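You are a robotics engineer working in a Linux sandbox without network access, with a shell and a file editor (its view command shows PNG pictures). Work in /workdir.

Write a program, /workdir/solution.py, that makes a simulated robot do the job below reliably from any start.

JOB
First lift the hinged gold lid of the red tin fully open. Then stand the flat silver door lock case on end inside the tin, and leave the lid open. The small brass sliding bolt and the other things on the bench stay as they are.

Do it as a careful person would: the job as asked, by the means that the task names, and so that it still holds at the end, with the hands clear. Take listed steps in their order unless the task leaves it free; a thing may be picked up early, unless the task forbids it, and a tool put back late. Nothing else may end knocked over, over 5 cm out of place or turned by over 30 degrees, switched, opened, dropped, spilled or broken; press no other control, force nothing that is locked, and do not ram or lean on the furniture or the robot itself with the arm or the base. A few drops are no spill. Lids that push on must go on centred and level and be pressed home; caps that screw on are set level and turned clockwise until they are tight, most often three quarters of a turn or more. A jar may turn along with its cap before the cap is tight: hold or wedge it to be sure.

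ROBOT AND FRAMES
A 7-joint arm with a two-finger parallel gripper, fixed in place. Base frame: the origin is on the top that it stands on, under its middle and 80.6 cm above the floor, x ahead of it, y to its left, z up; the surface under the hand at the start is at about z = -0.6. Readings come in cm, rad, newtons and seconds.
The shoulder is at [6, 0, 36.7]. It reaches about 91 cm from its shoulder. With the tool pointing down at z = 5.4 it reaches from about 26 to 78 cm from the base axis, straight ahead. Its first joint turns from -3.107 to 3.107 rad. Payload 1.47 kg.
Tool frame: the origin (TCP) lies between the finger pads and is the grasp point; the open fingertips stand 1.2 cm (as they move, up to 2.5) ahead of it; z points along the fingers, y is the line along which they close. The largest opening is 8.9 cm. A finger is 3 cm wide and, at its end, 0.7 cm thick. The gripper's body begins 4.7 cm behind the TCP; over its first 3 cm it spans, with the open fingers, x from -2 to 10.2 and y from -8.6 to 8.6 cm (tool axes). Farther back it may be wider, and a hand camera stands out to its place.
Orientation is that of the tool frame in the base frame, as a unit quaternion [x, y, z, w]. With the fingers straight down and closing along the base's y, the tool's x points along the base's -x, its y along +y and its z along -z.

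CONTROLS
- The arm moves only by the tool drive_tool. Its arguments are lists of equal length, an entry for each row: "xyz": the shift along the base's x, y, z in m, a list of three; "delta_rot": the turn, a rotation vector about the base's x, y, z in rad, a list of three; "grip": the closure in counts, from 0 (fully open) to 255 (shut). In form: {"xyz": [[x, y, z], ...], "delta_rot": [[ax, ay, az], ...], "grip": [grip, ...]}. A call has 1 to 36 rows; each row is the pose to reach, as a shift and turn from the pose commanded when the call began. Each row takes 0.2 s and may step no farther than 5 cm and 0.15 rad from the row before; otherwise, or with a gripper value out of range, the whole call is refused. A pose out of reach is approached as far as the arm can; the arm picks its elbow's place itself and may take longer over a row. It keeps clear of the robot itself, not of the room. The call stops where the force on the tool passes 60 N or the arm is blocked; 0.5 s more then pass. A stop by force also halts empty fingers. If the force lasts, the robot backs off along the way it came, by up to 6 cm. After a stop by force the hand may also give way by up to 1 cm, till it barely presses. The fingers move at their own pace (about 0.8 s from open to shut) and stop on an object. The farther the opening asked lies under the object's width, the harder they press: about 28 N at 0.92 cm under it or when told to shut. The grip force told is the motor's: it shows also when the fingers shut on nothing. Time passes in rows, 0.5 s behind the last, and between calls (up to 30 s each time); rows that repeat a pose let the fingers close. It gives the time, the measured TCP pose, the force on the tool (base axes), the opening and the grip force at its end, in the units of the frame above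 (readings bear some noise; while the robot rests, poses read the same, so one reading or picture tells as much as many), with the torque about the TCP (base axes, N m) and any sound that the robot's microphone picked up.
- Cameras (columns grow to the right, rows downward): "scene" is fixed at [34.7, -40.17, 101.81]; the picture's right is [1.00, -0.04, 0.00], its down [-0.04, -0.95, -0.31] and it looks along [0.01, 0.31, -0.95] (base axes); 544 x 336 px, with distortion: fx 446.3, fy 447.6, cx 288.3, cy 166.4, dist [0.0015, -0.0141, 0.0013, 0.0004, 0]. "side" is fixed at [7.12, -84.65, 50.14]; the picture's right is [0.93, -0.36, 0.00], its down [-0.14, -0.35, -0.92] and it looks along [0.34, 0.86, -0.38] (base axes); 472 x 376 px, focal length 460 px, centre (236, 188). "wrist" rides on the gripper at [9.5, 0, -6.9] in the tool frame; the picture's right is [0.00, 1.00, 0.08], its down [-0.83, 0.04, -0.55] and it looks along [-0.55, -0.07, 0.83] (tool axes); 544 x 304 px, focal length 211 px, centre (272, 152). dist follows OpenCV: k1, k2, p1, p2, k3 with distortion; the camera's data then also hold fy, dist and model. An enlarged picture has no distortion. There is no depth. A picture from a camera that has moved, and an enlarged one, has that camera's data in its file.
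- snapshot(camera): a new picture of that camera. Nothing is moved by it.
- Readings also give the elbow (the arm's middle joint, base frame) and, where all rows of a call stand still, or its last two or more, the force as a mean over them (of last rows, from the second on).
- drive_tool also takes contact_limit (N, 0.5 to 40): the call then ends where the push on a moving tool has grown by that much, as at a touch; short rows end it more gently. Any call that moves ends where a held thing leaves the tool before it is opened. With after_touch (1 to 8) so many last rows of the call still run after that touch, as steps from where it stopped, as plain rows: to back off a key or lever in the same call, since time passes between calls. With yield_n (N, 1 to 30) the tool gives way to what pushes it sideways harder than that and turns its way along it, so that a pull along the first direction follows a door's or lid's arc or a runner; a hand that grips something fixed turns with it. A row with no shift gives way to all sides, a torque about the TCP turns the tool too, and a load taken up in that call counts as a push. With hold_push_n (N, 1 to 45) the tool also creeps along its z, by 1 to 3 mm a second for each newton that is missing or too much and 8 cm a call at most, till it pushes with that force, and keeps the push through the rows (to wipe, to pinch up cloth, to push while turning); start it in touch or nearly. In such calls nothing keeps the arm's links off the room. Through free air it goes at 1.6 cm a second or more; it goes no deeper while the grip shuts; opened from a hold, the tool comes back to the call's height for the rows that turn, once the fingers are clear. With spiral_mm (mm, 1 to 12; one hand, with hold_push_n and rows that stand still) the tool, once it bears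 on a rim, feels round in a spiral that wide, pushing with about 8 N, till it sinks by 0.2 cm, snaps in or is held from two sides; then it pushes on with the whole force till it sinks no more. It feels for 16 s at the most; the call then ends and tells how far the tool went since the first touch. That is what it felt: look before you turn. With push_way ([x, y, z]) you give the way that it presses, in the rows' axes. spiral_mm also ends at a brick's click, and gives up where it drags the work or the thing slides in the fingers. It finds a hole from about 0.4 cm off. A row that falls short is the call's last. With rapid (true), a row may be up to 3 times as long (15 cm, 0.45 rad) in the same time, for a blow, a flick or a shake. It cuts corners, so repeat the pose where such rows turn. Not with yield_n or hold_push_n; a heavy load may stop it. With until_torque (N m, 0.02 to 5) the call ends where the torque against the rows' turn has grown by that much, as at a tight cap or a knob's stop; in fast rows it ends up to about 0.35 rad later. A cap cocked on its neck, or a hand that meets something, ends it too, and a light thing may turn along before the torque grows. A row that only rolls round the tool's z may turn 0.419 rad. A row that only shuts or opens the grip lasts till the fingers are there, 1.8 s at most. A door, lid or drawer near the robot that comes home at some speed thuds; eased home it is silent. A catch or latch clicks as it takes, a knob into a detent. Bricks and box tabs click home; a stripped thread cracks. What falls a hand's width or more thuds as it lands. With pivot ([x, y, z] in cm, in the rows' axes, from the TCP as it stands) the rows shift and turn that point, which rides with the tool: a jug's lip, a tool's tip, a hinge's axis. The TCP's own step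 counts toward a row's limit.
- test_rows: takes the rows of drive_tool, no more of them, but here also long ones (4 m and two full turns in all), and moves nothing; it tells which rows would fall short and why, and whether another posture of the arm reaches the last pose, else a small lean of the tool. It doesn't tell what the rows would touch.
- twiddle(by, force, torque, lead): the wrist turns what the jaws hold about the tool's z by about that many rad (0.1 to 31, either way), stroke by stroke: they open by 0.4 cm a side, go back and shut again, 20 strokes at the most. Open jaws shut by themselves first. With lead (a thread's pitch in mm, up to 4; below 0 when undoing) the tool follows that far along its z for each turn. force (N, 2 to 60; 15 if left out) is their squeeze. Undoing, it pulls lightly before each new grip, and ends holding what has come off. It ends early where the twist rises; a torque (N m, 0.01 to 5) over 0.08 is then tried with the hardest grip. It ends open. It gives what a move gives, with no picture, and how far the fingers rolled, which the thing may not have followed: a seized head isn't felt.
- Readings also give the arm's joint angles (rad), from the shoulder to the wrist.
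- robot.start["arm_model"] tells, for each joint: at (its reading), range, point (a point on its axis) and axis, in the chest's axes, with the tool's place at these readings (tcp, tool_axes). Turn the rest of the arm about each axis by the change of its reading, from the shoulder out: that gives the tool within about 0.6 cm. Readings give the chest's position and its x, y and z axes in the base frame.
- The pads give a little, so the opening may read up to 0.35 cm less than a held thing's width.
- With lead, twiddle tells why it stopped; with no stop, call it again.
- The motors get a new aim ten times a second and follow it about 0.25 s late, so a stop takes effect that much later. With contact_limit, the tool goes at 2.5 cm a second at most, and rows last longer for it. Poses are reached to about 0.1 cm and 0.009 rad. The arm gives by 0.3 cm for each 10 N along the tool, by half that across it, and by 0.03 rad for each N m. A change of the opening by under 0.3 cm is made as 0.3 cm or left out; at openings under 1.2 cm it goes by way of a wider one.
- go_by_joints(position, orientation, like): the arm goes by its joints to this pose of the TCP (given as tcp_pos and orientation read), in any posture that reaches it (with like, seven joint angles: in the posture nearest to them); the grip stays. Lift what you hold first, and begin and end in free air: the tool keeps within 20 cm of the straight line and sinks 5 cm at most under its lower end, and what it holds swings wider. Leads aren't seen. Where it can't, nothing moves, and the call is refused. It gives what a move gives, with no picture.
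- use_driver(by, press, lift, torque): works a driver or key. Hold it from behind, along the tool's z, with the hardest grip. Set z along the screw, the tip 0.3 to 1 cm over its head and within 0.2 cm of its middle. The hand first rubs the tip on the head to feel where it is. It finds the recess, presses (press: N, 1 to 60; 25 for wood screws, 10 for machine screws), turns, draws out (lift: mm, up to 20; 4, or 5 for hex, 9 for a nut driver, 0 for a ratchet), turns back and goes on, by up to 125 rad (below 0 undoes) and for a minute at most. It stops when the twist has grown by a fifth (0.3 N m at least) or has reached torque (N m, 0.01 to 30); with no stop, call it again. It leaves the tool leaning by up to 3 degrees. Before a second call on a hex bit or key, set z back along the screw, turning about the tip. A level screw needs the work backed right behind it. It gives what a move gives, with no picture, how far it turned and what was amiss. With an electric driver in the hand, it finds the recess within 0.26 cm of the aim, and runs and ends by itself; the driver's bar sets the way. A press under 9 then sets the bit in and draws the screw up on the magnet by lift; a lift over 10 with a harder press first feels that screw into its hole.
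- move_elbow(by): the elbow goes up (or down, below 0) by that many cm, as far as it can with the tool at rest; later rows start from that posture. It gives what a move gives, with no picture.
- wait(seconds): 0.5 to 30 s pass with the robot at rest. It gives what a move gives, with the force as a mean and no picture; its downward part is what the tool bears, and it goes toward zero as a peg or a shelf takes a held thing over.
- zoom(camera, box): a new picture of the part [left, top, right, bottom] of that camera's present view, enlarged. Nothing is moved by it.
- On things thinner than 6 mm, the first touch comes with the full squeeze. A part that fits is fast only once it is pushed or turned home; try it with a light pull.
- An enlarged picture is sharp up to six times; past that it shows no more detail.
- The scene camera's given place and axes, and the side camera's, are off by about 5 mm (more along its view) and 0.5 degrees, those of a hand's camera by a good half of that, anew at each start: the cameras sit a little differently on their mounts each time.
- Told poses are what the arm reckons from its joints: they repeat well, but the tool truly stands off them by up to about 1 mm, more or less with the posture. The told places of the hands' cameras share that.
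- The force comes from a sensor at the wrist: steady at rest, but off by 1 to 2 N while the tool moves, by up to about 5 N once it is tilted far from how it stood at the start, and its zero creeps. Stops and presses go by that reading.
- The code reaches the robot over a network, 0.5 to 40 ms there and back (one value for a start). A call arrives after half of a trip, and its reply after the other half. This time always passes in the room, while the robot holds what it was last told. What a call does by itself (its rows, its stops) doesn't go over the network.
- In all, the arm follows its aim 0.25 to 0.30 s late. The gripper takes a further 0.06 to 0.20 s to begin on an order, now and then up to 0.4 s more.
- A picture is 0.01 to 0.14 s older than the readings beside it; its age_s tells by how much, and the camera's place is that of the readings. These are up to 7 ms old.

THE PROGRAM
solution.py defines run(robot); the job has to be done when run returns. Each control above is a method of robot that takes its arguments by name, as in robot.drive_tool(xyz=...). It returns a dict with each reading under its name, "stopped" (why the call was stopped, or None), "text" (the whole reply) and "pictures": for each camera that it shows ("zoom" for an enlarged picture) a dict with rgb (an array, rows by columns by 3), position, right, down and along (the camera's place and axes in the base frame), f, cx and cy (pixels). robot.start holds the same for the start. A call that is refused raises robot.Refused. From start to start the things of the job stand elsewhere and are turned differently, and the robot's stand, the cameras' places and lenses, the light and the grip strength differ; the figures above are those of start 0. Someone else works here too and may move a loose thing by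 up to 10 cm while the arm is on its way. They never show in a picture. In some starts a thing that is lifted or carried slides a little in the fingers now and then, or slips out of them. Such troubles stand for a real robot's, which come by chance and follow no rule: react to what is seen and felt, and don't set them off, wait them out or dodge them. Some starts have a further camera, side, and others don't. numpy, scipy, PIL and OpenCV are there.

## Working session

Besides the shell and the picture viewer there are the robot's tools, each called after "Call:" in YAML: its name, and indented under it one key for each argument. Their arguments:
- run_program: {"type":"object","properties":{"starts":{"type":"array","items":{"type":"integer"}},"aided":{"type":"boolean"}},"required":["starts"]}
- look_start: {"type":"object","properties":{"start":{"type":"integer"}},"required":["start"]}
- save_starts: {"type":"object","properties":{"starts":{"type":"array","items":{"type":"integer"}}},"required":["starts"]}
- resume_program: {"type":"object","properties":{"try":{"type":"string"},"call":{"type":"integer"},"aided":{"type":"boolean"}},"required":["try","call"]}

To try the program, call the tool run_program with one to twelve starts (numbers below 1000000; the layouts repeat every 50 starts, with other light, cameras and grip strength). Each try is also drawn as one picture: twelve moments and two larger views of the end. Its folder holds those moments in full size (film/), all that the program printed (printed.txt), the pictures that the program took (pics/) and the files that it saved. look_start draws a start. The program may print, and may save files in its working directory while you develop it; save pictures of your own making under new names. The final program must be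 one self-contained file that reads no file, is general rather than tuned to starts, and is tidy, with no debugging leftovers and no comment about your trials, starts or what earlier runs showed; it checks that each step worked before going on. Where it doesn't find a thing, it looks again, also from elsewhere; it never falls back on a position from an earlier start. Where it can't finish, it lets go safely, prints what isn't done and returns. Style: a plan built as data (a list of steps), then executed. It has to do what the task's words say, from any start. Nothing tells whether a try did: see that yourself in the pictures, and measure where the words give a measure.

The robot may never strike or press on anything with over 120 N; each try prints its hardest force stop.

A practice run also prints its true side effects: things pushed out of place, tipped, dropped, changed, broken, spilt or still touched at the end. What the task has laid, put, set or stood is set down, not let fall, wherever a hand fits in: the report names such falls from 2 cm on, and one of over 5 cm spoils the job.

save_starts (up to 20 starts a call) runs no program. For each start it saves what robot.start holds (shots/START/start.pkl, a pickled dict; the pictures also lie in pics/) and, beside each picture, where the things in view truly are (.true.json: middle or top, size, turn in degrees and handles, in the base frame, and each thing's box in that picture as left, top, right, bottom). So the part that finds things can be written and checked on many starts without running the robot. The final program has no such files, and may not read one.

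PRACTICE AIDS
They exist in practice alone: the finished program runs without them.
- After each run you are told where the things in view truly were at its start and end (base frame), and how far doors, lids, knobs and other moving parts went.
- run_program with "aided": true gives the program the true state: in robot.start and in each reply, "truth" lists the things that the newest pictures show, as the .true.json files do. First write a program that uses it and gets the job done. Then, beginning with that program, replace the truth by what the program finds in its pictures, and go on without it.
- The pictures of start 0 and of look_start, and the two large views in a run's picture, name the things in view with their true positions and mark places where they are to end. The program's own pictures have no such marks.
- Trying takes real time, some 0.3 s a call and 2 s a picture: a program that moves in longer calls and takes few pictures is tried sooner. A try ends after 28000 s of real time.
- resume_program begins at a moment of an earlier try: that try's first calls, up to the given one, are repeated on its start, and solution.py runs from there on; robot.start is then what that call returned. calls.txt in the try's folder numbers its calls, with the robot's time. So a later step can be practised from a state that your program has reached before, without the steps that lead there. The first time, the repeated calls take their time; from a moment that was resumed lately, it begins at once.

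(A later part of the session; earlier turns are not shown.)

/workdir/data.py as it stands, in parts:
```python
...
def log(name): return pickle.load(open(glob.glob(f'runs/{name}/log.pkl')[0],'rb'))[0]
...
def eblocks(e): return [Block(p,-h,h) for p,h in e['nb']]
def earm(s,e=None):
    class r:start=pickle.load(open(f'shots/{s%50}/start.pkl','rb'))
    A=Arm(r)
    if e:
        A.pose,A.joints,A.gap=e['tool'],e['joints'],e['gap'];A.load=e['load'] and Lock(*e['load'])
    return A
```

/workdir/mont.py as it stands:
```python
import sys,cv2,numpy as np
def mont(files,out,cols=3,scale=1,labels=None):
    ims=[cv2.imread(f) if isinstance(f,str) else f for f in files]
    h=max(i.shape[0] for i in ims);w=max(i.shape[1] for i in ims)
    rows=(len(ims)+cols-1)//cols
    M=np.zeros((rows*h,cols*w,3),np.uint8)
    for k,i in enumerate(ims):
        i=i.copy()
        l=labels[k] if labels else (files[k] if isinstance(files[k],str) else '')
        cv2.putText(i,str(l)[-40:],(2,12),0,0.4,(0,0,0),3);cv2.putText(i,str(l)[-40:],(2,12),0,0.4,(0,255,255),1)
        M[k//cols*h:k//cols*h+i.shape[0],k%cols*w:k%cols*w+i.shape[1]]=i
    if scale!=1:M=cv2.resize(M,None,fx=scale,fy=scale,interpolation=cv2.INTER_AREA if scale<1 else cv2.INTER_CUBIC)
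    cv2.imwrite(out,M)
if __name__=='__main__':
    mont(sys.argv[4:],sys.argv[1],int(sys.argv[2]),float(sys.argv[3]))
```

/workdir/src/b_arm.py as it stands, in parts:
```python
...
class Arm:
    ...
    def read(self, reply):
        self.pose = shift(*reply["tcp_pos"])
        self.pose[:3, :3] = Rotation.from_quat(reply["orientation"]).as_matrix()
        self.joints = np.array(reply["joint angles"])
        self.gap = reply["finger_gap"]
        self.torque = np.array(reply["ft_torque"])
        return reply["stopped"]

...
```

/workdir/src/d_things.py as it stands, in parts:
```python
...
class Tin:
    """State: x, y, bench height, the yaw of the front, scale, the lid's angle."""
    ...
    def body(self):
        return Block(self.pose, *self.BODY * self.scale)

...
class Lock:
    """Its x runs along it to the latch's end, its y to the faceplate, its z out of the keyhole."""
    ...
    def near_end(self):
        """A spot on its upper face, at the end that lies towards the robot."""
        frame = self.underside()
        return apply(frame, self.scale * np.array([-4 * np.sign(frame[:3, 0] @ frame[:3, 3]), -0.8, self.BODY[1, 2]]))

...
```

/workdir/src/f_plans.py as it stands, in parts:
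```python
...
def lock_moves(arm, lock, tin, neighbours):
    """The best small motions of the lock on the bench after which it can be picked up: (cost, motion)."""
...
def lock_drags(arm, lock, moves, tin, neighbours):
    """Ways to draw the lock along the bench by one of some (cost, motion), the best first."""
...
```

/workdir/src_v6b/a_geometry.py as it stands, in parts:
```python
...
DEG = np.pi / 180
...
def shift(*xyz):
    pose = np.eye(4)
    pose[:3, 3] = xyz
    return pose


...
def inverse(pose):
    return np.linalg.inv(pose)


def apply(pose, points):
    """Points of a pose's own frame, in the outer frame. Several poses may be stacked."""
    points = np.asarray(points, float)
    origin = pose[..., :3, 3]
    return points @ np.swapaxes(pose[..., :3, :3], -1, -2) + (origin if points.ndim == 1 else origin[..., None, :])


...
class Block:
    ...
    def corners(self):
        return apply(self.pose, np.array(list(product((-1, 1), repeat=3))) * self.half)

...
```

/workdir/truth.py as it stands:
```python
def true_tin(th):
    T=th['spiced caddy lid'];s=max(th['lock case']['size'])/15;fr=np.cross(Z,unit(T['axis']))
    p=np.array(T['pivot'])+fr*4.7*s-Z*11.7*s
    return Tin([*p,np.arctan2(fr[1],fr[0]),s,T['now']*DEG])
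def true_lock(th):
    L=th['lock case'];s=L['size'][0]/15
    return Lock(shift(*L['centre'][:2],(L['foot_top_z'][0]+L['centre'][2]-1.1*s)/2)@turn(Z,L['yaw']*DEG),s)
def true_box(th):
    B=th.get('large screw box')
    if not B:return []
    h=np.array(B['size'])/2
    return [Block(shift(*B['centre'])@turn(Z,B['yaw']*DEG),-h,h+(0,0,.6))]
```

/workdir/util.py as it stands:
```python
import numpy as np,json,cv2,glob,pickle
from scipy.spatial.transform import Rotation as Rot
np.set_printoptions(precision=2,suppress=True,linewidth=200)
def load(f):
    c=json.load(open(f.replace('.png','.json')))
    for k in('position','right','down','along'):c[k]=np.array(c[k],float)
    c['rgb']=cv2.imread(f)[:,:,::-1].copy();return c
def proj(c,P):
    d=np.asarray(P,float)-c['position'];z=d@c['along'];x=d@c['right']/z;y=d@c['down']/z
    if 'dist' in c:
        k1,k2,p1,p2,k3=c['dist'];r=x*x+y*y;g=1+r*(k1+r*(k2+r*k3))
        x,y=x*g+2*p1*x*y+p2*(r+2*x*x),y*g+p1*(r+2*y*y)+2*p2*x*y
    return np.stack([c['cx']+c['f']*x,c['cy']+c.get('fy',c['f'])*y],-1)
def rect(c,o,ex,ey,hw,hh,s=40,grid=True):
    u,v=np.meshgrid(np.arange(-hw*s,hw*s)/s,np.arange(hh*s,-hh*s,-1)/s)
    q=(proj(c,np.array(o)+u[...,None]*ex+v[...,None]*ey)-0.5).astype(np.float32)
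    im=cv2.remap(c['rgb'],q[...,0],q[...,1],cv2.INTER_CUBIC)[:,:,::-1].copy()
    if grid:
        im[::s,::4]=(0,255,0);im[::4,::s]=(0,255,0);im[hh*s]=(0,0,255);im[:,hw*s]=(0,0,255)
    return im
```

View /workdir/runs/046_start346/film.png

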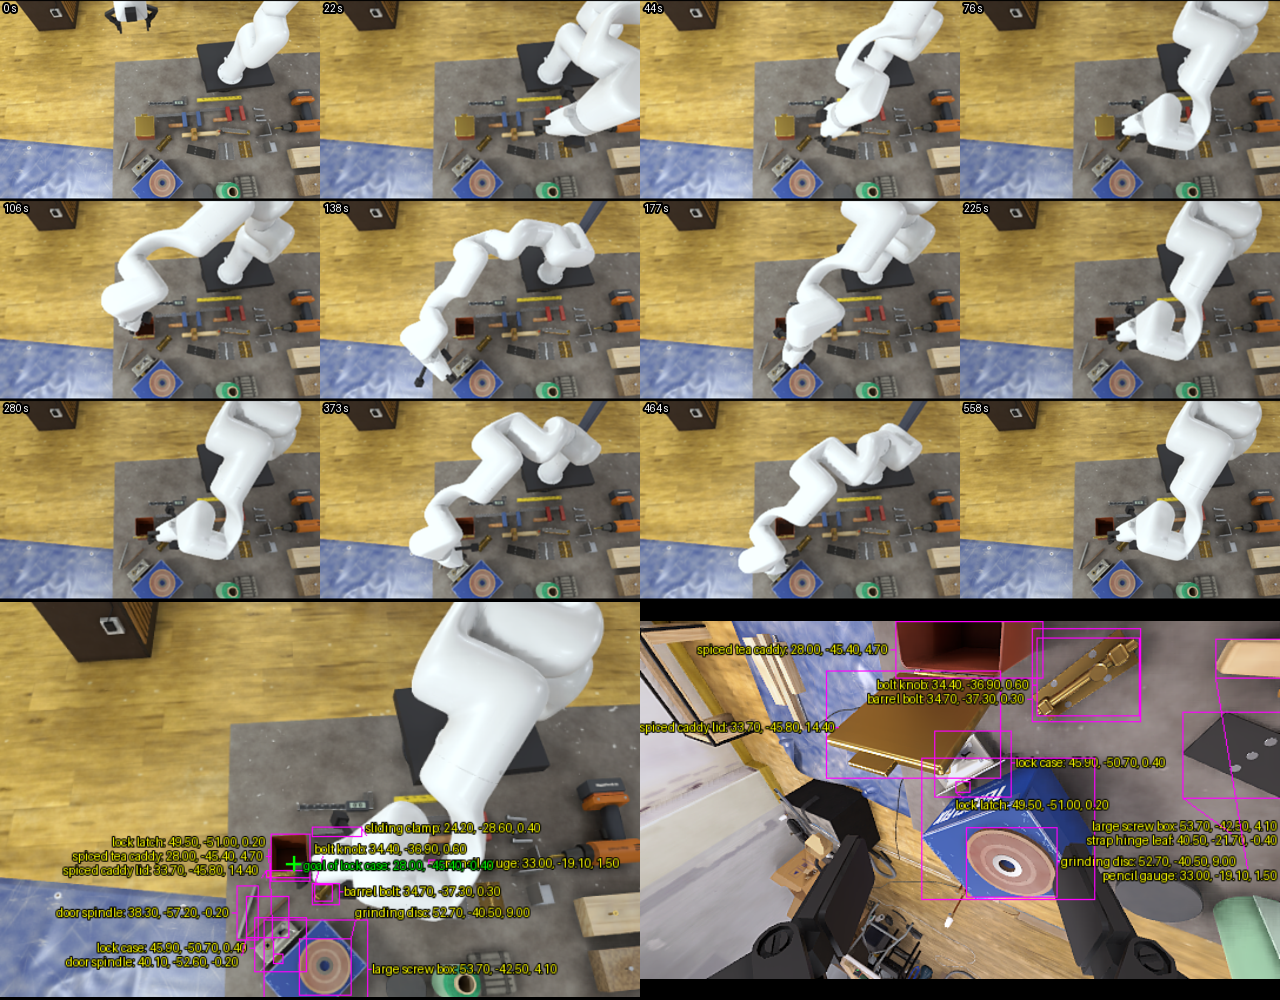

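```bash
cd /workdir && cat src/c_view.py src/d_things.py src/e_find.py
```

```text
# ---------------------------------------------------------------- pictures

DIRECTIONS = 12
RED, NOT_RED, BLUE = range(DIRECTIONS, DIRECTIONS + 3)


def camera_pose(picture):
    pose = shift(*picture["position"])
    axes = np.array([picture["right"], picture["down"], picture["along"]]).T
    pose[:3, :3] = Rotation.from_matrix(axes).as_matrix()
    return pose


def distance_to(mask):
    return np.minimum(cv2.distanceTransform((~mask).astype(np.uint8), cv2.DIST_L2, 5), 200)


def edge_maps(light):
    """For each direction, how far each pixel lies from an edge that runs that way."""
    shade = light.mean(-1, keepdims=True)
    layers = np.dstack([shade, cv2.GaussianBlur(light - shade, (0, 0), 0.6) * 1.5])
    dx, dy = (cv2.Scharr(layers, cv2.CV_32F, *order, scale=1 / 32) for order in ((1, 0), (0, 1)))
    square = ((dx + 1j * dy) ** 2).sum(-1)
    strength, across = np.sqrt(np.abs(square)) / cv2.GaussianBlur(shade, (0, 0), 4), np.angle(square) / 2
    faint = 1e4 * max(0.02, 3.5 * np.percentile(strength, 25))
    slopes = [(1e4 * strength * part(across)).astype(np.int16) for part in (np.cos, np.sin)]
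    edges = cv2.Canny(*slopes, faint, 1.7 * faint, L2gradient=True) > 0
    directions = np.arange(DIRECTIONS, dtype=np.float32) * np.pi / DIRECTIONS
    return [distance_to(edges & (np.abs(np.cos(across - direction)) < 0.26)) for direction in directions]


def shared_lengths(start, end):
    """The lengths of pieces between complex pixels. Pieces that fall on one another share their length."""
    lengths = np.abs(end - start) + 1e-3
    heading, middle = (end - start) / lengths, (end + start) / 2
    offset = (middle[:, None] - middle) * heading.conj()
    overlap = np.maximum(1 - np.abs(offset.real) / lengths, 0) * np.maximum(1 - np.abs(offset.imag) / 3, 0)
    return lengths / np.maximum((overlap * (np.abs((heading[:, None] * heading.conj()).imag) < 0.3)).sum(1), 1)


class View:
    """A picture with its camera's pose, and the blocks that are known to stand in its way."""

    def __init__(self, rgb, pose, focal, centre, screens=()):
        self.rgb, self.pose, self.focal, self.centre = rgb, pose, focal, np.array(centre)
        self.eye, self.size, self.screens = pose[:3, 3], np.array(rgb.shape[1::-1]), list(screens)
        light = cv2.GaussianBlur(rgb.astype(np.float32), (0, 0), 0.7) + 15
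        red, green, blue = np.moveaxis(np.log(cv2.GaussianBlur(light, (0, 0), 1)), -1, 0)
        self.redness = red - green - 0.25 * (green - blue)
        self.redness -= np.clip(np.percentile(self.redness, 75) + 0.06, 0.3, 0.45)
        self.blueness = blue - red - 0.42
        colours = (self.redness > 0, self.redness < 0, self.blueness > 0)
        self.maps = np.array(edge_maps(light) + [distance_to(mask) for mask in colours])

    def project(self, points):
        local = (points - self.eye) @ self.pose[:3, :3]
        return self.centre + self.focal * local[..., :2] / np.maximum(local[..., 2:], 0.1)

    def density(self, point):
        """Pixels to the cm at a point."""
        return self.focal / max((point - self.eye) @ self.pose[:3, 2], 5)

    def rays(self, pixels):
        return unit(np.insert((pixels - self.centre) / self.focal, 2, 1, axis=-1)) @ self.pose[:3, :3].T

    def ground(self, pixels, height):
        """Where the rays through the pixels come down to a height."""
        rays = self.rays(pixels)
        return self.eye + rays * (height - self.eye[2]) / np.minimum(rays[:, 2:], -1e-3)

    def colours(self, points):
        """A picture of a grid of points."""
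        pixels = self.project(points).astype(np.float32) - 0.5
        return cv2.remap(self.rgb, pixels, None, cv2.INTER_CUBIC, borderMode=cv2.BORDER_REPLICATE)

    def shows(self, points, blocks=()):
        pixels = self.project(points)
        seen = np.all((pixels > 2) & (pixels < self.size - 2), -1)
        for block in (*self.screens, *blocks):
            seen[seen] = ~block.hides(points[seen], self.eye)
        return seen

    def agreement(self, thing, tolerance=1.5):
        """By how much the picture bears out the thing's marks better than chance would, and the marks' whole weight."""
        marks = Marks(self, thing)
        aside = marks.pixels + np.array(ring(0, 0, 0, 7 * marks.grain, 8))[1:, None, :2]
        chance = np.where(marks.layers < DIRECTIONS, np.median(marks.match(aside, tolerance), 0), 0.5)
        gain = marks.match(marks.pixels, tolerance) - np.maximum(chance, 0.25)
        return np.array([gain @ marks.weights, marks.weights.sum()])


class Marks:
    """The pieces of edge and the coloured spots of a thing that a view should show. An edge weighs its length."""

    def __init__(self, view, thing):
        edges, spots, colours = thing.marks(view.eye)
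        points = np.vstack([edges.mean(1), spots])
        self.view, self.seen = view, view.shows(points, thing.screens())
        self.pixels = view.project(points[self.seen])
        start, end = (view.project(edges[self.seen[:len(edges)]]) @ (1, 1j)).astype(np.complex64).T
        colours = colours[self.seen[len(edges):]]
        density = view.density(np.average(points, 0, self.seen + 1e-6))
        self.layers = np.append(np.round(np.angle(end - start) * DIRECTIONS / np.pi).astype(int) % DIRECTIONS, colours)
        self.weights = np.append(shared_lengths(start, end) / density, np.full(len(colours), 0.3))
        self.grain = max(density / 9, 1)

    def motion(self, thing):
        """How far the pixels move when the thing is this one instead."""
        edges, spots, _ = thing.marks(self.view.eye)
        return (self.view.project(np.vstack([edges.mean(1), spots])[self.seen]) - self.pixels).ravel()

    def match(self, pixels, tolerance):
        """How well the picture bears out the marks if they lie at these pixels, from 0 to 1."""
        column, row = np.moveaxis(np.clip(pixels.astype(np.int32), 0, self.view.size - 1), -1, 0)
        return 1 / (1 + (self.view.maps[self.layers, row, column] / np.float32(tolerance * self.grain)) ** 2)


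class Fit:
    """Seeks the state at which a thing agrees best with some views, by a shrinking cloud of guesses."""

    def __init__(self, build, state, spread, views, prior=None):
        self.build, self.state, self.views = build, np.array(state, float), views
        self.spread, self.cloud = spread, np.diag(np.square(spread))
        self.prior = prior or (self.state, 2 * np.array(spread))
        self.thing = build(self.state)

    def doubt(self, states):
        return np.square((states - self.prior[0]) / self.prior[1]).sum(-1)

    def refine(self, rounds):
        for _ in range(rounds):
            nudged = [self.build(state) for state in self.state + 1e-6 * np.eye(len(self.state))]
            shown = [Marks(view, self.thing) for view in self.views]
            slopes = [np.array([marks.motion(thing) for thing in nudged]) / 1e-6 for marks in shown]
            middle = np.zeros(len(self.state))
            for _ in range(3):
                steps = RANDOM.multivariate_normal(middle, self.cloud, 160, method="cholesky")
                scores = -self.doubt(self.state + steps)
                for marks, slope in zip(shown, slopes):
                    blur = np.sqrt(np.sum(slope * (self.cloud @ slope)) / (slope.shape[1] + 1)) / marks.grain
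                    pixels = marks.pixels + (steps @ slope).reshape(len(steps), -1, 2)
                    scores += marks.match(pixels, max(1.2, 0.6 * blur)) @ marks.weights
                best = steps[np.argsort(-scores)[:20]] - middle
                self.cloud = 0.2 * self.cloud + 0.8 * best.T @ best / len(best)
                middle = middle + best.mean(0)
            self.state = self.state + middle
            self.thing = self.build(self.state)
        return self

    def score(self, tolerance=1.5):
        return sum(view.agreement(self.thing, tolerance)[0] for view in self.views) - self.doubt(self.state)

    def share(self):
        """The agreement for each cm of edge. It is about a half for the right thing and under a quarter by chance."""
        gain, weight = np.sum([view.agreement(self.thing) for view in self.views], 0)
        return gain / max(weight, 20)


def best_fit(fits, restarts=1):
    """Refines the fits side by side and drops the worse ones on the way. Then it starts anew all round the best."""
    fits = list(fits)
    for tolerance in (3, 2, 1.5):
        fits.sort(key=lambda fit: -fit.refine(2).score(tolerance))
        fits = fits[:max(len(fits) // 3, 3)]
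    best = max(fits, key=lambda fit: fit.refine(3).score())
    if not restarts:
        return best
    nearby = [Fit(best.build, RANDOM.normal(best.state, best.spread), best.spread, best.views, best.prior)
              for _ in range(12)]
    return max(best, best_fit(nearby, restarts - 1), key=Fit.score)


# ---------------------------------------------------------------- the things

NO_SPOTS = np.zeros((0, 3)), np.zeros(0, int)


def pieces(*lines, length=0.6):
    """Lines through corners, cut into short pieces: an array of (start, end)."""
    cuts = [np.linspace(a, b, int(np.linalg.norm(np.subtract(b, a)) / length) + 2)
            for line in lines for a, b in zip(line, line[1:])]
    return np.concatenate([np.stack([cut[:-1], cut[1:]], 1) for cut in cuts])


def box_lines(low, high):
    corners = list(product(*zip(low, high)))
    return [(corners[a], corners[a | bit]) for a in range(8) for bit in (1, 2, 4) if not a & bit]


def ring(x, y, z, radius, sides, start=0.0):
    angles = start + np.linspace(0, 2 * np.pi, sides + 1)
    return [(x + radius * np.cos(angle), y + radius * np.sin(angle), z) for angle in angles]


def all_round(points):
    return np.vstack([apply(turn(Z, side * np.pi / 2), points) for side in range(4)])


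class Fingers:
    """The fingers, by whose edges the wrist camera's true place is found."""
    EDGES = pieces([(1.3, 0, -0.14), (-1.47, 0, -0.14), (-1.47, 0, -3.5)],
                   [(1.53, 0.2, -0.23), (1.53, 0.65, -0.23), (1.53, 0.7, -1.3)], length=0.2)

    def __init__(self, pose, gap):
        self.pose, self.gap = pose, gap

    def marks(self, eye):
        edges = self.EDGES + (0, self.gap / 2, fingertip(self.gap))
        return apply(self.pose, np.vstack([edges, edges * (1, -1, 1)])), *NO_SPOTS

    def screens(self):
        return []

    def blocks(self):
        tip, pad = fingertip(self.gap), self.gap / 2
        parts = [[(-1.7, pad - 0.1, tip - 4), (1.7, pad + 1.1, tip + 0.15)],
                 [(-1.6, pad, -12), (1.8, pad + 5, tip - 3.5)]]
        return [Block(self.pose, *np.multiply(part, (1, side, 1))) for part in parts for side in (1, -1)]


class Tin:
    """State: x, y, bench height, the yaw of the front, scale, the lid's angle."""
    HALF, HEIGHT, WALL = 4.5, 11.5, 0.3
    BODY = np.array([(-HALF, -HALF, 0), (HALF, HALF, HEIGHT)])
    HINGE = np.array([-4.7, 0, 11.7])
    LID = np.array([(0.2, -4.5, 0), (9.2, 4.5, 0.6)])
    TAB = np.array([(9.2, -1.5, 0.15), (10.4, 1.5, 0.5)])
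    FULLY_OPEN = 105 * DEG

    CORNERS = all_round([(4.45, -3.95, 0), (4.45, 3.95, 0), (4.3, 4.3, 0)])
    UPRIGHT = pieces([(0, 0, 0.3), (0, 0, HEIGHT - 0.3)])
    FOOT_AND_RIM = all_round(pieces(*[[(4.35, -3.8, z), (4.35, 3.8, z)] for z in (0, HEIGHT)]))
    LABEL = pieces([(4.45, -3.5, 5.7), (4.45, 3.5, 5.7), (4.45, 3.5, 8.05), (4.45, -3.5, 8.05), (4.45, -3.5, 5.7)])
    LID_EDGES = pieces(*box_lines(*LID), *box_lines(*TAB))
    BODY_SPOTS = all_round(list(product([HALF], (-3.3, -1.1, 1.1, 3.3), (0.8, 2.8, 5, 8.8, 10.6))))
    LID_SPOTS = np.array(list(product((1, 3.5, 6, 8.4), (-3.7, -1.2, 1.2, 3.7), (0, 0.6))))

    def __init__(self, state):
        self.state = np.array(state, float)
        self.scale, self.angle = self.state[4:6]
        self.pose = shift(*self.state[:3]) @ turn(Z, self.state[3])

    def lid_pose(self, angle):
        return self.pose @ shift(*self.HINGE * self.scale) @ turn(Y, -angle)

    def body(self):
        return Block(self.pose, *self.BODY * self.scale)

    def walls(self):
        wall = np.array([(self.HALF - self.WALL, -self.HALF, 0), (self.HALF, self.HALF, self.HEIGHT)]) * self.scale
        return [Block(self.pose @ turn(Z, side * np.pi / 2), *wall) for side in range(4)]

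    def lid(self):
        return [Block(self.lid_pose(self.angle), *part * self.scale) for part in (self.LID, self.TAB)]

    def blocks(self):
        return [self.body(), *self.lid()]

    def sweep(self):
        """The space that it may take up, however the lid stands."""
        return Block(self.pose, *np.array([(-7.8, -self.HALF, 0), (5.7, self.HALF, 22.1)]) * self.scale)

    def screens(self):
        cross = np.array([(-4.3, -3.85, -0.5), (4.3, 3.85, self.HEIGHT)]) * self.scale
        return [Block(self.pose @ turn(Z, yaw), *cross) for yaw in (0, np.pi / 2)] + self.lid()

    def marks(self, eye):
        eye = apply(inverse(self.pose), eye) / self.scale
        sideways = unit((self.CORNERS - eye)[:, :2]) @ (-eye[1], eye[0])
        outline = [self.UPRIGHT + self.CORNERS[pick(sideways)] for pick in (np.argmin, np.argmax)]
        body_edges, lid_pose = np.vstack([self.FOOT_AND_RIM, self.LABEL, *outline]), self.lid_pose(self.angle)
        edges = apply(self.pose, body_edges * self.scale), apply(lid_pose, self.LID_EDGES * self.scale)
        spots = apply(self.pose, self.BODY_SPOTS * self.scale), apply(lid_pose, self.LID_SPOTS * self.scale)
        return np.vstack(edges), np.vstack(spots), np.repeat([RED, NOT_RED], [len(part) for part in spots])


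class Lock:
    """Its x runs along it to the latch's end, its y to the faceplate, its z out of the keyhole."""
    BODY = np.array([(-5.45, -2.6, 0), (5.45, 2.37, 1.45)])
    PLATE = np.array([(-7.5, 2.37, 0), (7.5, 2.62, 2.2)])
    LATCH = np.array([(1.55, 2.62, 0.5), (3.65, 3.84, 1.3)])
    RESTS = [np.eye(4), shift(0, 0, 1.82) @ turn(X, 8.6 * DEG) @ turn(Y, np.pi)]

    KEYHOLE = pieces(ring(-1.72, -0.7, 0, 0.5, 6),
                     [(-2.1, -0.55, 0), (-3.3, -0.55, 0), (-3.3, -0.85, 0), (-2.1, -0.85, 0)])
    HUB = pieces(ring(2.5, -0.7, 0, 0.56, 4, np.pi / 4), ring(2.5, -0.7, 0, 1.06, 16))
    CASE = pieces(*[(a, b) for a, b in box_lines(*BODY) if a[1] < 0],
                  *box_lines(*PLATE), *box_lines(*LATCH), length=0.8)
    EDGES = np.vstack([CASE, KEYHOLE, HUB, KEYHOLE + BODY[1] * Z, HUB + BODY[1] * Z])

    def __init__(self, pose, scale):
        self.pose, self.scale = pose, scale
        self.width = (self.PLATE[1, 1] - self.BODY[0, 1]) * scale

    def middle(self):
        return apply(self.pose, self.BODY.mean(0) * self.scale)

    def underside(self):
        """The frame of the face on which it lies, with z upwards."""
        if self.pose[2, 2] > 0:
            return self.pose
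        return self.pose @ shift(0, 0, self.BODY[1, 2] * self.scale) @ turn(Y, np.pi)

    def near_end(self):
        """A spot on its upper face, at the end that lies towards the robot."""
        frame = self.underside()
        return apply(frame, self.scale * np.array([-4 * np.sign(frame[:3, 0] @ frame[:3, 3]), -0.8, self.BODY[1, 2]]))

    def held_end(self):
        """If it is posed in the tool frame: which end is in the fingers."""
        return -np.sign(self.pose[:3, 3] @ self.pose[:3, 0])

    def heading(self):
        """If it is posed in the tool frame: which way it points from the fingers."""
        return -self.held_end() * self.pose[:3, 0]

    def gripped_area(self):
        """If it is posed in the tool frame: how much of its back edge a pad covers, in square cm."""
        (left, back, low), (right, _, high) = self.BODY * self.scale
        cells = list(product(np.arange(left + 0.05, right, 0.1), [back], np.arange(low + 0.05, high, 0.1)))
        across, _, ahead = apply(self.pose, cells).T
        return 0.01 * np.sum((np.abs(across) < PAD_HALF) & (ahead < fingertip(self.width)))

    def outline(self):
        """Points along its edges, in its own frame."""
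        lines = [np.linspace((low[0], y, z), (high[0], y, z), int(high[0] - low[0]) + 1)
                 for low, high in (self.BODY, self.PLATE, self.LATCH)
                 for y in (low[1], high[1]) for z in (low[2], high[2])]
        return np.vstack(lines) * self.scale

    def screens(self):
        return [Block(self.pose, *part * self.scale) for part in (self.BODY, self.PLATE, self.LATCH)]

    def marks(self, eye):
        return apply(self.pose, self.EDGES * self.scale), *NO_SPOTS


class Carton:
    """The blue box, which may stand in the hand's way. State: x, y, bench height, yaw, length, width, height."""
    EDGES = pieces(*box_lines((-0.5, -0.5, 0), (0.5, 0.5, 1)), length=0.07)
    SPOTS = all_round([*product([0.5], (-0.45, -0.15, 0.15, 0.45), (0.1, 0.9)),
                       (0.45, 0.45, 1), (0.45, 0.35, 1), (0.35, 0.45, 1)])

    def __init__(self, state):
        self.pose, self.size = shift(*state[:3]) @ turn(Z, state[3]), np.array(state[4:])

    def screens(self):
        return [Block(self.pose, self.size * (-0.5, -0.5, 0), self.size * (0.5, 0.5, 1))]

    def marks(self, eye):
        return (apply(self.pose, self.EDGES * self.size), apply(self.pose, self.SPOTS * self.size),
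                np.full(len(self.SPOTS), BLUE))


# ---------------------------------------------------------------- finding things in pictures

REACH = 105     # nothing is sought farther from the base than this


def peaks(image, apart, count):
    """The pixels of an image's highest peaks, the highest first."""
    rows, columns = np.nonzero(image == ndimage.maximum_filter(image, apart))
    order = np.argsort(-image[rows, columns])[:count]
    return np.column_stack([columns, rows])[order]


def fit_fingers(views, gap):
    """The views' poses are given in the tool frame. State: how far the fingers seem to stand from their place."""
    return best_fit(Fit(lambda state: Fingers(shift(*state), gap), guess, (0.15, 0.15, 0.15), views, (0, 0.5))
                    for guess in product((-0.25, 0.25), repeat=3))


def fit_tilt(views, tools):
    """The turn in the tool frame that brings into line two views from one place, which are rolled differently."""
    first, second = views

    def afar(pixels):
        return first.eye + 80 * first.rays(pixels + 0.5)

    grid = np.dstack(np.meshgrid(*map(np.arange, first.size)))
    greys = [cv2.cvtColor(rgb, cv2.COLOR_RGB2GRAY) for rgb in (first.rgb, second.colours(afar(grid)))]
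    shared = (first.shows(afar(grid)) & second.shows(afar(grid))).astype(np.uint8)
    corners = cv2.goodFeaturesToTrack(greys[0], 150, 0.003, 6, mask=cv2.erode(shared, np.ones((15, 15))))
    if corners is None:
        raise Trouble("its pictures show nothing to go by")
    details = [cv2.addWeighted(grey, 2, cv2.GaussianBlur(grey, (0, 0), 8), -2, 128) for grey in greys]
    matches = cv2.calcOpticalFlowPyrLK(*details, corners, None, maxLevel=2)[0]
    across = (inverse(tools[0]) @ first.pose)[:3, :2]

    def misses(tilt):
        a, b = (apply(tool @ turn(across @ tilt) @ inverse(tool), afar(pixels.reshape(-1, 2)))
                for tool, pixels in zip(tools, (corners, matches)))
        return first.project(a) - first.project(b)

    tilt = least_squares(lambda tilt: misses(tilt).ravel(), np.zeros(2), loss="soft_l1", f_scale=0.5).x
    if np.median(np.linalg.norm(misses(tilt), axis=1)) > 1:
        raise Trouble("its pictures do not match")
    return turn(across @ tilt)


def fit_tin(views, place, bench, known=None):
    """The best fit of the tin near a place, whichever way it is turned and however far it is open."""
    scale, sure = (known.scale, (0.15, 0.008)) if known else (1, (1, 0.08))
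    guesses = [(*place[:2], bench, yaw * DEG, scale, angle * DEG)
               for yaw in range(0, 360, 30) for angle in (10, 55, 100)]
    return best_fit(Fit(Tin, guess, (2, 2, sure[0] / 2, 0.25, sure[1] / 2, 0.2), views) for guess in guesses)


def spot_tins(view, bench):
    """What might be the tin among the red patches of a view, the likeliest first."""
    redness = cv2.GaussianBlur(np.clip(view.redness, -0.05, 0.3), (0, 0), 5)
    pixels = peaks(redness, 41, 8)
    places = view.ground(pixels[redness[pixels[:, 1], pixels[:, 0]] > -0.02], bench + Tin.HEIGHT / 2)
    fits = [fit_tin([view], place, bench) for place in places[np.linalg.norm(places, axis=1) < REACH][:5]]
    return [fit.thing for fit in sorted(fits, key=Fit.score, reverse=True) if fit.score() > 25]


def lying_lock(state, rest):
    """State: x, y, bench height, yaw, scale."""
    return Lock(shift(*state[:3]) @ turn(Z, state[3]) @ rest, state[4])


def moved_lock(state, lock, pivot):
    """State: a shift, and a turn about the pivot."""
    return Lock(pivot @ shift(*state[:3]) @ turn(state[3:]) @ inverse(pivot) @ lock.pose, lock.scale)


def from_above(view, height, density=5):
    """The view as its camera would show it if it pointed straight down, with so many pixels to the cm."""
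    grid = np.array(list(product(np.linspace(0, 1, 12), repeat=2))) * view.size
    shown = view.ground(grid, height)
    drop = view.eye[2] - height
    shown = shown[(np.linalg.norm(shown, axis=1) < REACH) & (np.linalg.norm(shown - view.eye, axis=1) < 2 * drop)]
    if len(shown) < 10:
        return None
    pose, focal = shift(*view.eye) @ turn(X, np.pi), density * drop
    shown = density * apply(inverse(pose), shown)[:, :2]
    pixels = np.stack(np.meshgrid(*[np.arange(low, high) + 0.5 for low, high in zip(shown.min(0), shown.max(0))]), -1)
    return View(view.colours(apply(pose, np.insert(pixels / density, 2, drop, axis=-1))), pose, focal, -shown.min(0))


def spot_locks(view, bench):
    """Fits of what might be the lying lock in a view, the likeliest first."""
    plan = from_above(view, bench + 1.5)
    if plan is None:
        return []
    closeness = 1 / (1 + (plan.maps[:DIRECTIONS] / 2) ** 2)
    closeness -= 0.7 * cv2.blur(closeness.mean(0), (15, 15))
    margin, (width, height) = 70, plan.size
    closeness = np.pad(closeness, ((0, 0), (margin, margin), (margin, margin)))
    middle = plan.ground(plan.size[None] / 2, bench + 1.5)[0]
    guesses = []
    for rest, yaw in product(Lock.RESTS, np.arange(0, 360, 6) * DEG):
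        marks = Marks(plan, lying_lock((*middle[:2], bench, yaw, 1), rest))
        corners = np.round(marks.pixels - plan.size / 2).astype(int) + margin
        total = sum(np.float32(weight) * closeness[layer, top:top + height, left:left + width]
                    for (left, top), layer, weight in zip(corners, marks.layers, marks.weights))
        for pixel in peaks(total, 25, 2):
            place = plan.ground(pixel[None] + 0.5, bench + 1.5)[0]
            guesses.append((total[pixel[1], pixel[0]], (*place[:2], bench, yaw, 1), rest))
    guesses.sort(key=lambda guess: -guess[0])
    fits = [Fit(partial(lying_lock, rest=rest), state, (0.4, 0.4, 0.1, 0.06, 0.04), [view]).refine(4)
            for _, state, rest in guesses[:32]]
    return sorted(fits, key=Fit.score, reverse=True)


def find_carton(views, lock, bench):
    """The blue box beside the lock, as a list of one block or none."""
    places = apply(lock.pose, ring(0, 0, 0, 15, 8)[1:])
    guesses = [(*place[:2], bench, yaw * DEG, 16.3, 12.8, 8.9) for place in places for yaw in range(0, 180, 45)]
    fit = best_fit(Fit(Carton, guess, (4, 4, 0.1, 0.3, 0.7, 0.6, 0.4), views) for guess in guesses)
    if fit.share() < 0.25:
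        return []
    half = fit.thing.size / 2 + 0.2
    return [Block(fit.thing.pose, half * (-1, -1, 0), half * (1, 1, 2))]


def fit_standing(views, tin, end):
    """The best fit of the lock standing in the tin with this end up."""
    upright = turn(Y, -end * np.pi / 2) @ shift(*Lock.BODY[1] * (-end, 0, -0.5) * tin.scale)
    mouth = tin.pose @ shift(0, 0, 12.7 * tin.scale)
    prior = np.zeros(6), np.array([3, 3, 0.7, 0.4, 0.4, 1])
    builds = [partial(moved_lock, lock=Lock(mouth @ turn(Z, yaw * DEG) @ upright, tin.scale), pivot=mouth)
              for yaw in range(0, 360, 20)]
    return best_fit((Fit(build, (x, y, 0, -y / 10, x / 10, 0), (0.7, 0.7, 0.4, 0.08, 0.08, 0.15), views, prior)
                     for build in builds for x, y in product((-1.8, 0, 1.8), repeat=2)), restarts=2)


def fit_propped(views, lock):
    """The best fit near a lying lock's pose if it may rest on other things."""
    build = partial(moved_lock, lock=lock, pivot=lock.underside())
    spread, prior = (0.5, 0.5, 0.5, 0.08, 0.06, 0.06), (np.zeros(6), np.array([3, 3, 1.5, 0.3, 0.3, 0.5]))
    return best_fit(Fit(build, (0, 0, abs(roll) + 5 * abs(pitch), roll, pitch, 0), spread, views, prior)
                    for roll in (-0.3, 0, 0.3) for pitch in (-0.25, -0.1, 0, 0.1, 0.25))


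def fit_held(view, tool, load):
    """The best fit of the held lock, however it has slid or swung in the fingers."""
    pads = tool @ turn(Z, np.pi * (load.heading()[0] < 0)) @ shift(-0.8, 0, fingertip(load.width) - 0.8)
    build = partial(moved_lock, lock=Lock(tool @ load.pose, load.scale), pivot=pads)
    prior = np.zeros(6), np.array([1.5, 0.2, 1.5, 0.05, 3, 0.05])
    slides = (0, 0), (-0.6, 0.6), (0.7, 0.7), (1.2, 1.4), (-0.8, -0.4)
    fits = [best_fit(Fit(build, (x, 0, z, 0, droop * DEG, 0), (0.4, 0.1, 0.4, 0.015, 0.08, 0.015), [view], prior)
                     for droop in range(first, first + 60, 10) for x, z in slides) for first in (-20, -80, -140)]
    return max(fits, key=lambda fit: fit.score() * abs(fit.share()))
```

```bash
cd /workdir && cat t46.py; cat ed.py; cat > t346.py <<'E'
exec(open('data.py').read())
L=log('046_start346')
e=[x for x in L if x['step']=='make_room'][2]
A=earm(346,e) if os.path.exists('shots/46') else None
print(e['lock'][0],e['tin'],e['nb'])
E
ls shots; python t346.py
```

```text
exec(open('data.py').read())
l=log('042_start46');e=l[-1]
A=earm(46,e);tin=Tin(e['tin']);lock=Lock(*e['lock']);nb=eblocks(e)
if __name__=='__main__':
  opening,frame=lock.width+LOOSE,lock.underside()
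  B=A.balls(opening);B=B[B[:,3]>.45]
  for end in (-1,1):
   for dip in (30,35,40,45,50,55,60,68,75,82,90):
    grip=lock_grip(lock,end,dip*DEG);o=[]
    spot=apply(grip,(-PAD_HALF,0,fingertip(lock.width)));deeper=shift(0,0,fingertip(lock.width)-fingertip(opening))
    for lean in np.arange(-20,9,4)*DEG:
        foot=shift(*spot)@shift(0,np.sign(lean)*(opening/2+.5),0)
        P=frame@shift(0,-lean,0)@foot@turn(X,-lean)@inverse(foot)@grip@deeper
        o.append('%4.1f/%4.1f/%4.1f'%tuple(hand_clearance(P,B,b) for b in (nb,[tin.body()],tin.lid())))
    print(end,dip,len(A.chain.postures([frame@grip])[0]),*o,sep=' | ')
import glob
def rep(a,b,n=1):
    hit=[f for f in glob.glob('src/*.py') if a in open(f).read()]
    assert len(hit)==1,(hit,a[:70])
    s=open(hit[0]).read();assert s.count(a)==n,(s.count(a),a[:70])
    open(hit[0],'w').write(s.replace(a,b))
def span(a,z,b):
    "replace from a up to (not including) z; z=None: to the end"
    hit=[f for f in glob.glob('src/*.py') if a in open(f).read()]
    assert len(hit)==1,(hit,a[:70])
    s=open(hit[0]).read();assert s.count(a)==1,a
    i=s.index(a);j=len(s) if z is None else s.index(z,i+1)
    open(hit[0],'w').write(s[:i]+b+s[j:])
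0
1
10
100
11
12
13
14
146
15
16
17
18
19
2
20
21
22
23
24
25
26
27
28
29
3
30
31
32
33
34
35
36
37
38
39
4
40
41
42
43
44
45
46
47
48
49
5
50
6
60
61
7
77
8
85
9
96
[[  0.61   0.79   0.    45.88]
 [ -0.79   0.61   0.   -50.65]
 [  0.     0.     1.    -0.56]
 [  0.     0.     0.     1.  ]] [ 27.99 -45.44  -0.56   3.09   0.93   1.84] [(array([[ -0.61,  -0.79,   0.  ,  53.71],
       [  0.79,  -0.61,   0.  , -42.58],
       [  0.  ,   0.  ,   1.  ,   4.17],
       [  0.  ,   0.  ,   0.  ,   1.  ]]), array([8.65, 6.63, 5.03]))]
```

```bash
cd /workdir && cat > t346.py <<'E'
exec(open('data.py').read())
L=log('046_start346')
e=[x for x in L if x['step']=='make_room'][2]
A=earm(346,e);tin=Tin(e['tin']);lock=Lock(*e['lock']);nb=eblocks(e)
if __name__=='__main__':
  e0=[x for x in L if x['lock']][0];l0=Lock(*e0['lock'])
  back=(l0.near_end()-lock.near_end())*(1,1,0);print(back)
  t=time.time();mv=lock_moves(A,lock,tin,nb);print(time.time()-t)
  for c,m in mv:
    d=inverse(lock.pose)@m@lock.pose;print('%.1f'%c,d[:2,3],np.arcsin(d[1,0])/DEG)
  D=lock_drags(A,lock,[(6,shift(*back))]+mv,tin,nb)
  print(len(D),sum(d.press==0 for d in D))
  for d in D[:12]+[d for d in D if d.press==0][:10]:
    m=d.path[3]@inverse(d.path[2]);k=inverse(lock.pose)@m@lock.pose;h=inverse(lock.pose)@d.path[2]
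    print('%.1f'%d.cost,d.press,k[:2,3],'%.0f'%(np.arcsin(k[1,0])/DEG),h[:3,3],h[:3,2])
  print('box in lock frame',apply(inverse(lock.pose),nb[0].corners())[::2])
  print('tin in lock frame',apply(inverse(lock.pose),tin.body().corners())[::2])
E
python t346.py; python - <<'E'
import os;os.chdir('/workdir')
exec(open('data.py').read())
L=log('046_start346')
ims=[L[i]['pic']['rgb'][:,:,::-1] for i in (18,19,20,21)]
ims=[cv2.resize(i,(816,456)) for i in ims]
cv2.imwrite('v346.png',np.vstack([np.hstack(ims[:2]),np.hstack(ims[2:])]))
E
```

```text
[-2.   2.4  0. ]
4.385732173919678
16.1 [ 0.04 -0.76] -22.281692032865347
16.2 [ 0.03 -1.25] -15.915494309189535
16.5 [ 2.04 -0.76] -22.281692032865347
16.6 [ 0.01 -0.5 ] -6.366197723675813
16.7 [ 0.02 -0.  ] -12.732395447351628
16.8 [-1.99 -0.5 ] -6.366197723675813
17.1 [ 0.02 -1.75] -9.54929658551372
17.3 [-1.98 -0.  ] -12.732395447351628
78 0
30.3 1.0 [-3.12 -0.11] -0 [-4.19 -0.47  3.62] [-0.3   0.16 -0.94]
30.3 1.0 [-3.12 -0.11] -0 [-4.19 -0.47  3.62] [-0.3   0.16 -0.94]
30.6 1.0 [-3.12 -0.11] -0 [-4.19 -0.47  3.62] [-0.3   0.16 -0.94]
38.4 1.0 [ 2.04 -0.76] -22 [-4.06 -0.31  3.62] [-0.23  0.25 -0.94]
38.4 1.0 [ 0.01 -0.5 ] -6 [-4.06 -0.31  3.62] [-0.23  0.25 -0.94]
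38.4 1.0 [ 0.04 -0.76] -22 [-4.06 -0.31  3.62] [-0.23  0.25 -0.94]
38.5 1.0 [ 0.03 -1.25] -16 [-4.06 -0.31  3.62] [-0.23  0.25 -0.94]
38.6 1.0 [ 0.02 -0.  ] -13 [-4.06 -0.31  3.62] [-0.23  0.25 -0.94]
38.8 1.0 [ 2.04 -0.76] -22 [-4.06 -0.31  3.62] [-0.23  0.25 -0.94]
38.8 1.0 [ 0.01 -0.5 ] -6 [-4.06 -0.31  3.62] [-0.23  0.25 -0.94]
38.9 1.0 [ 0.04 -0.76] -22 [-4.06 -0.31  3.62] [-0.23  0.25 -0.94]
38.9 1.0 [ 2.04 -0.76] -22 [-4.06 -0.31  3.62] [-0.23  0.25 -0.94]
box in lock frame [[  7.08  17.73  -0.3 ]
 [  7.03   4.46  -0.3 ]
 [-10.23  17.79  -0.3 ]
 [-10.27   4.53  -0.3 ]]
tin in lock frame [[-15.52  -5.06  -0.  ]
 [ -9.18 -10.51  -0.  ]
 [-20.97 -11.4   -0.  ]
 [-14.63 -16.85  -0.  ]]
```

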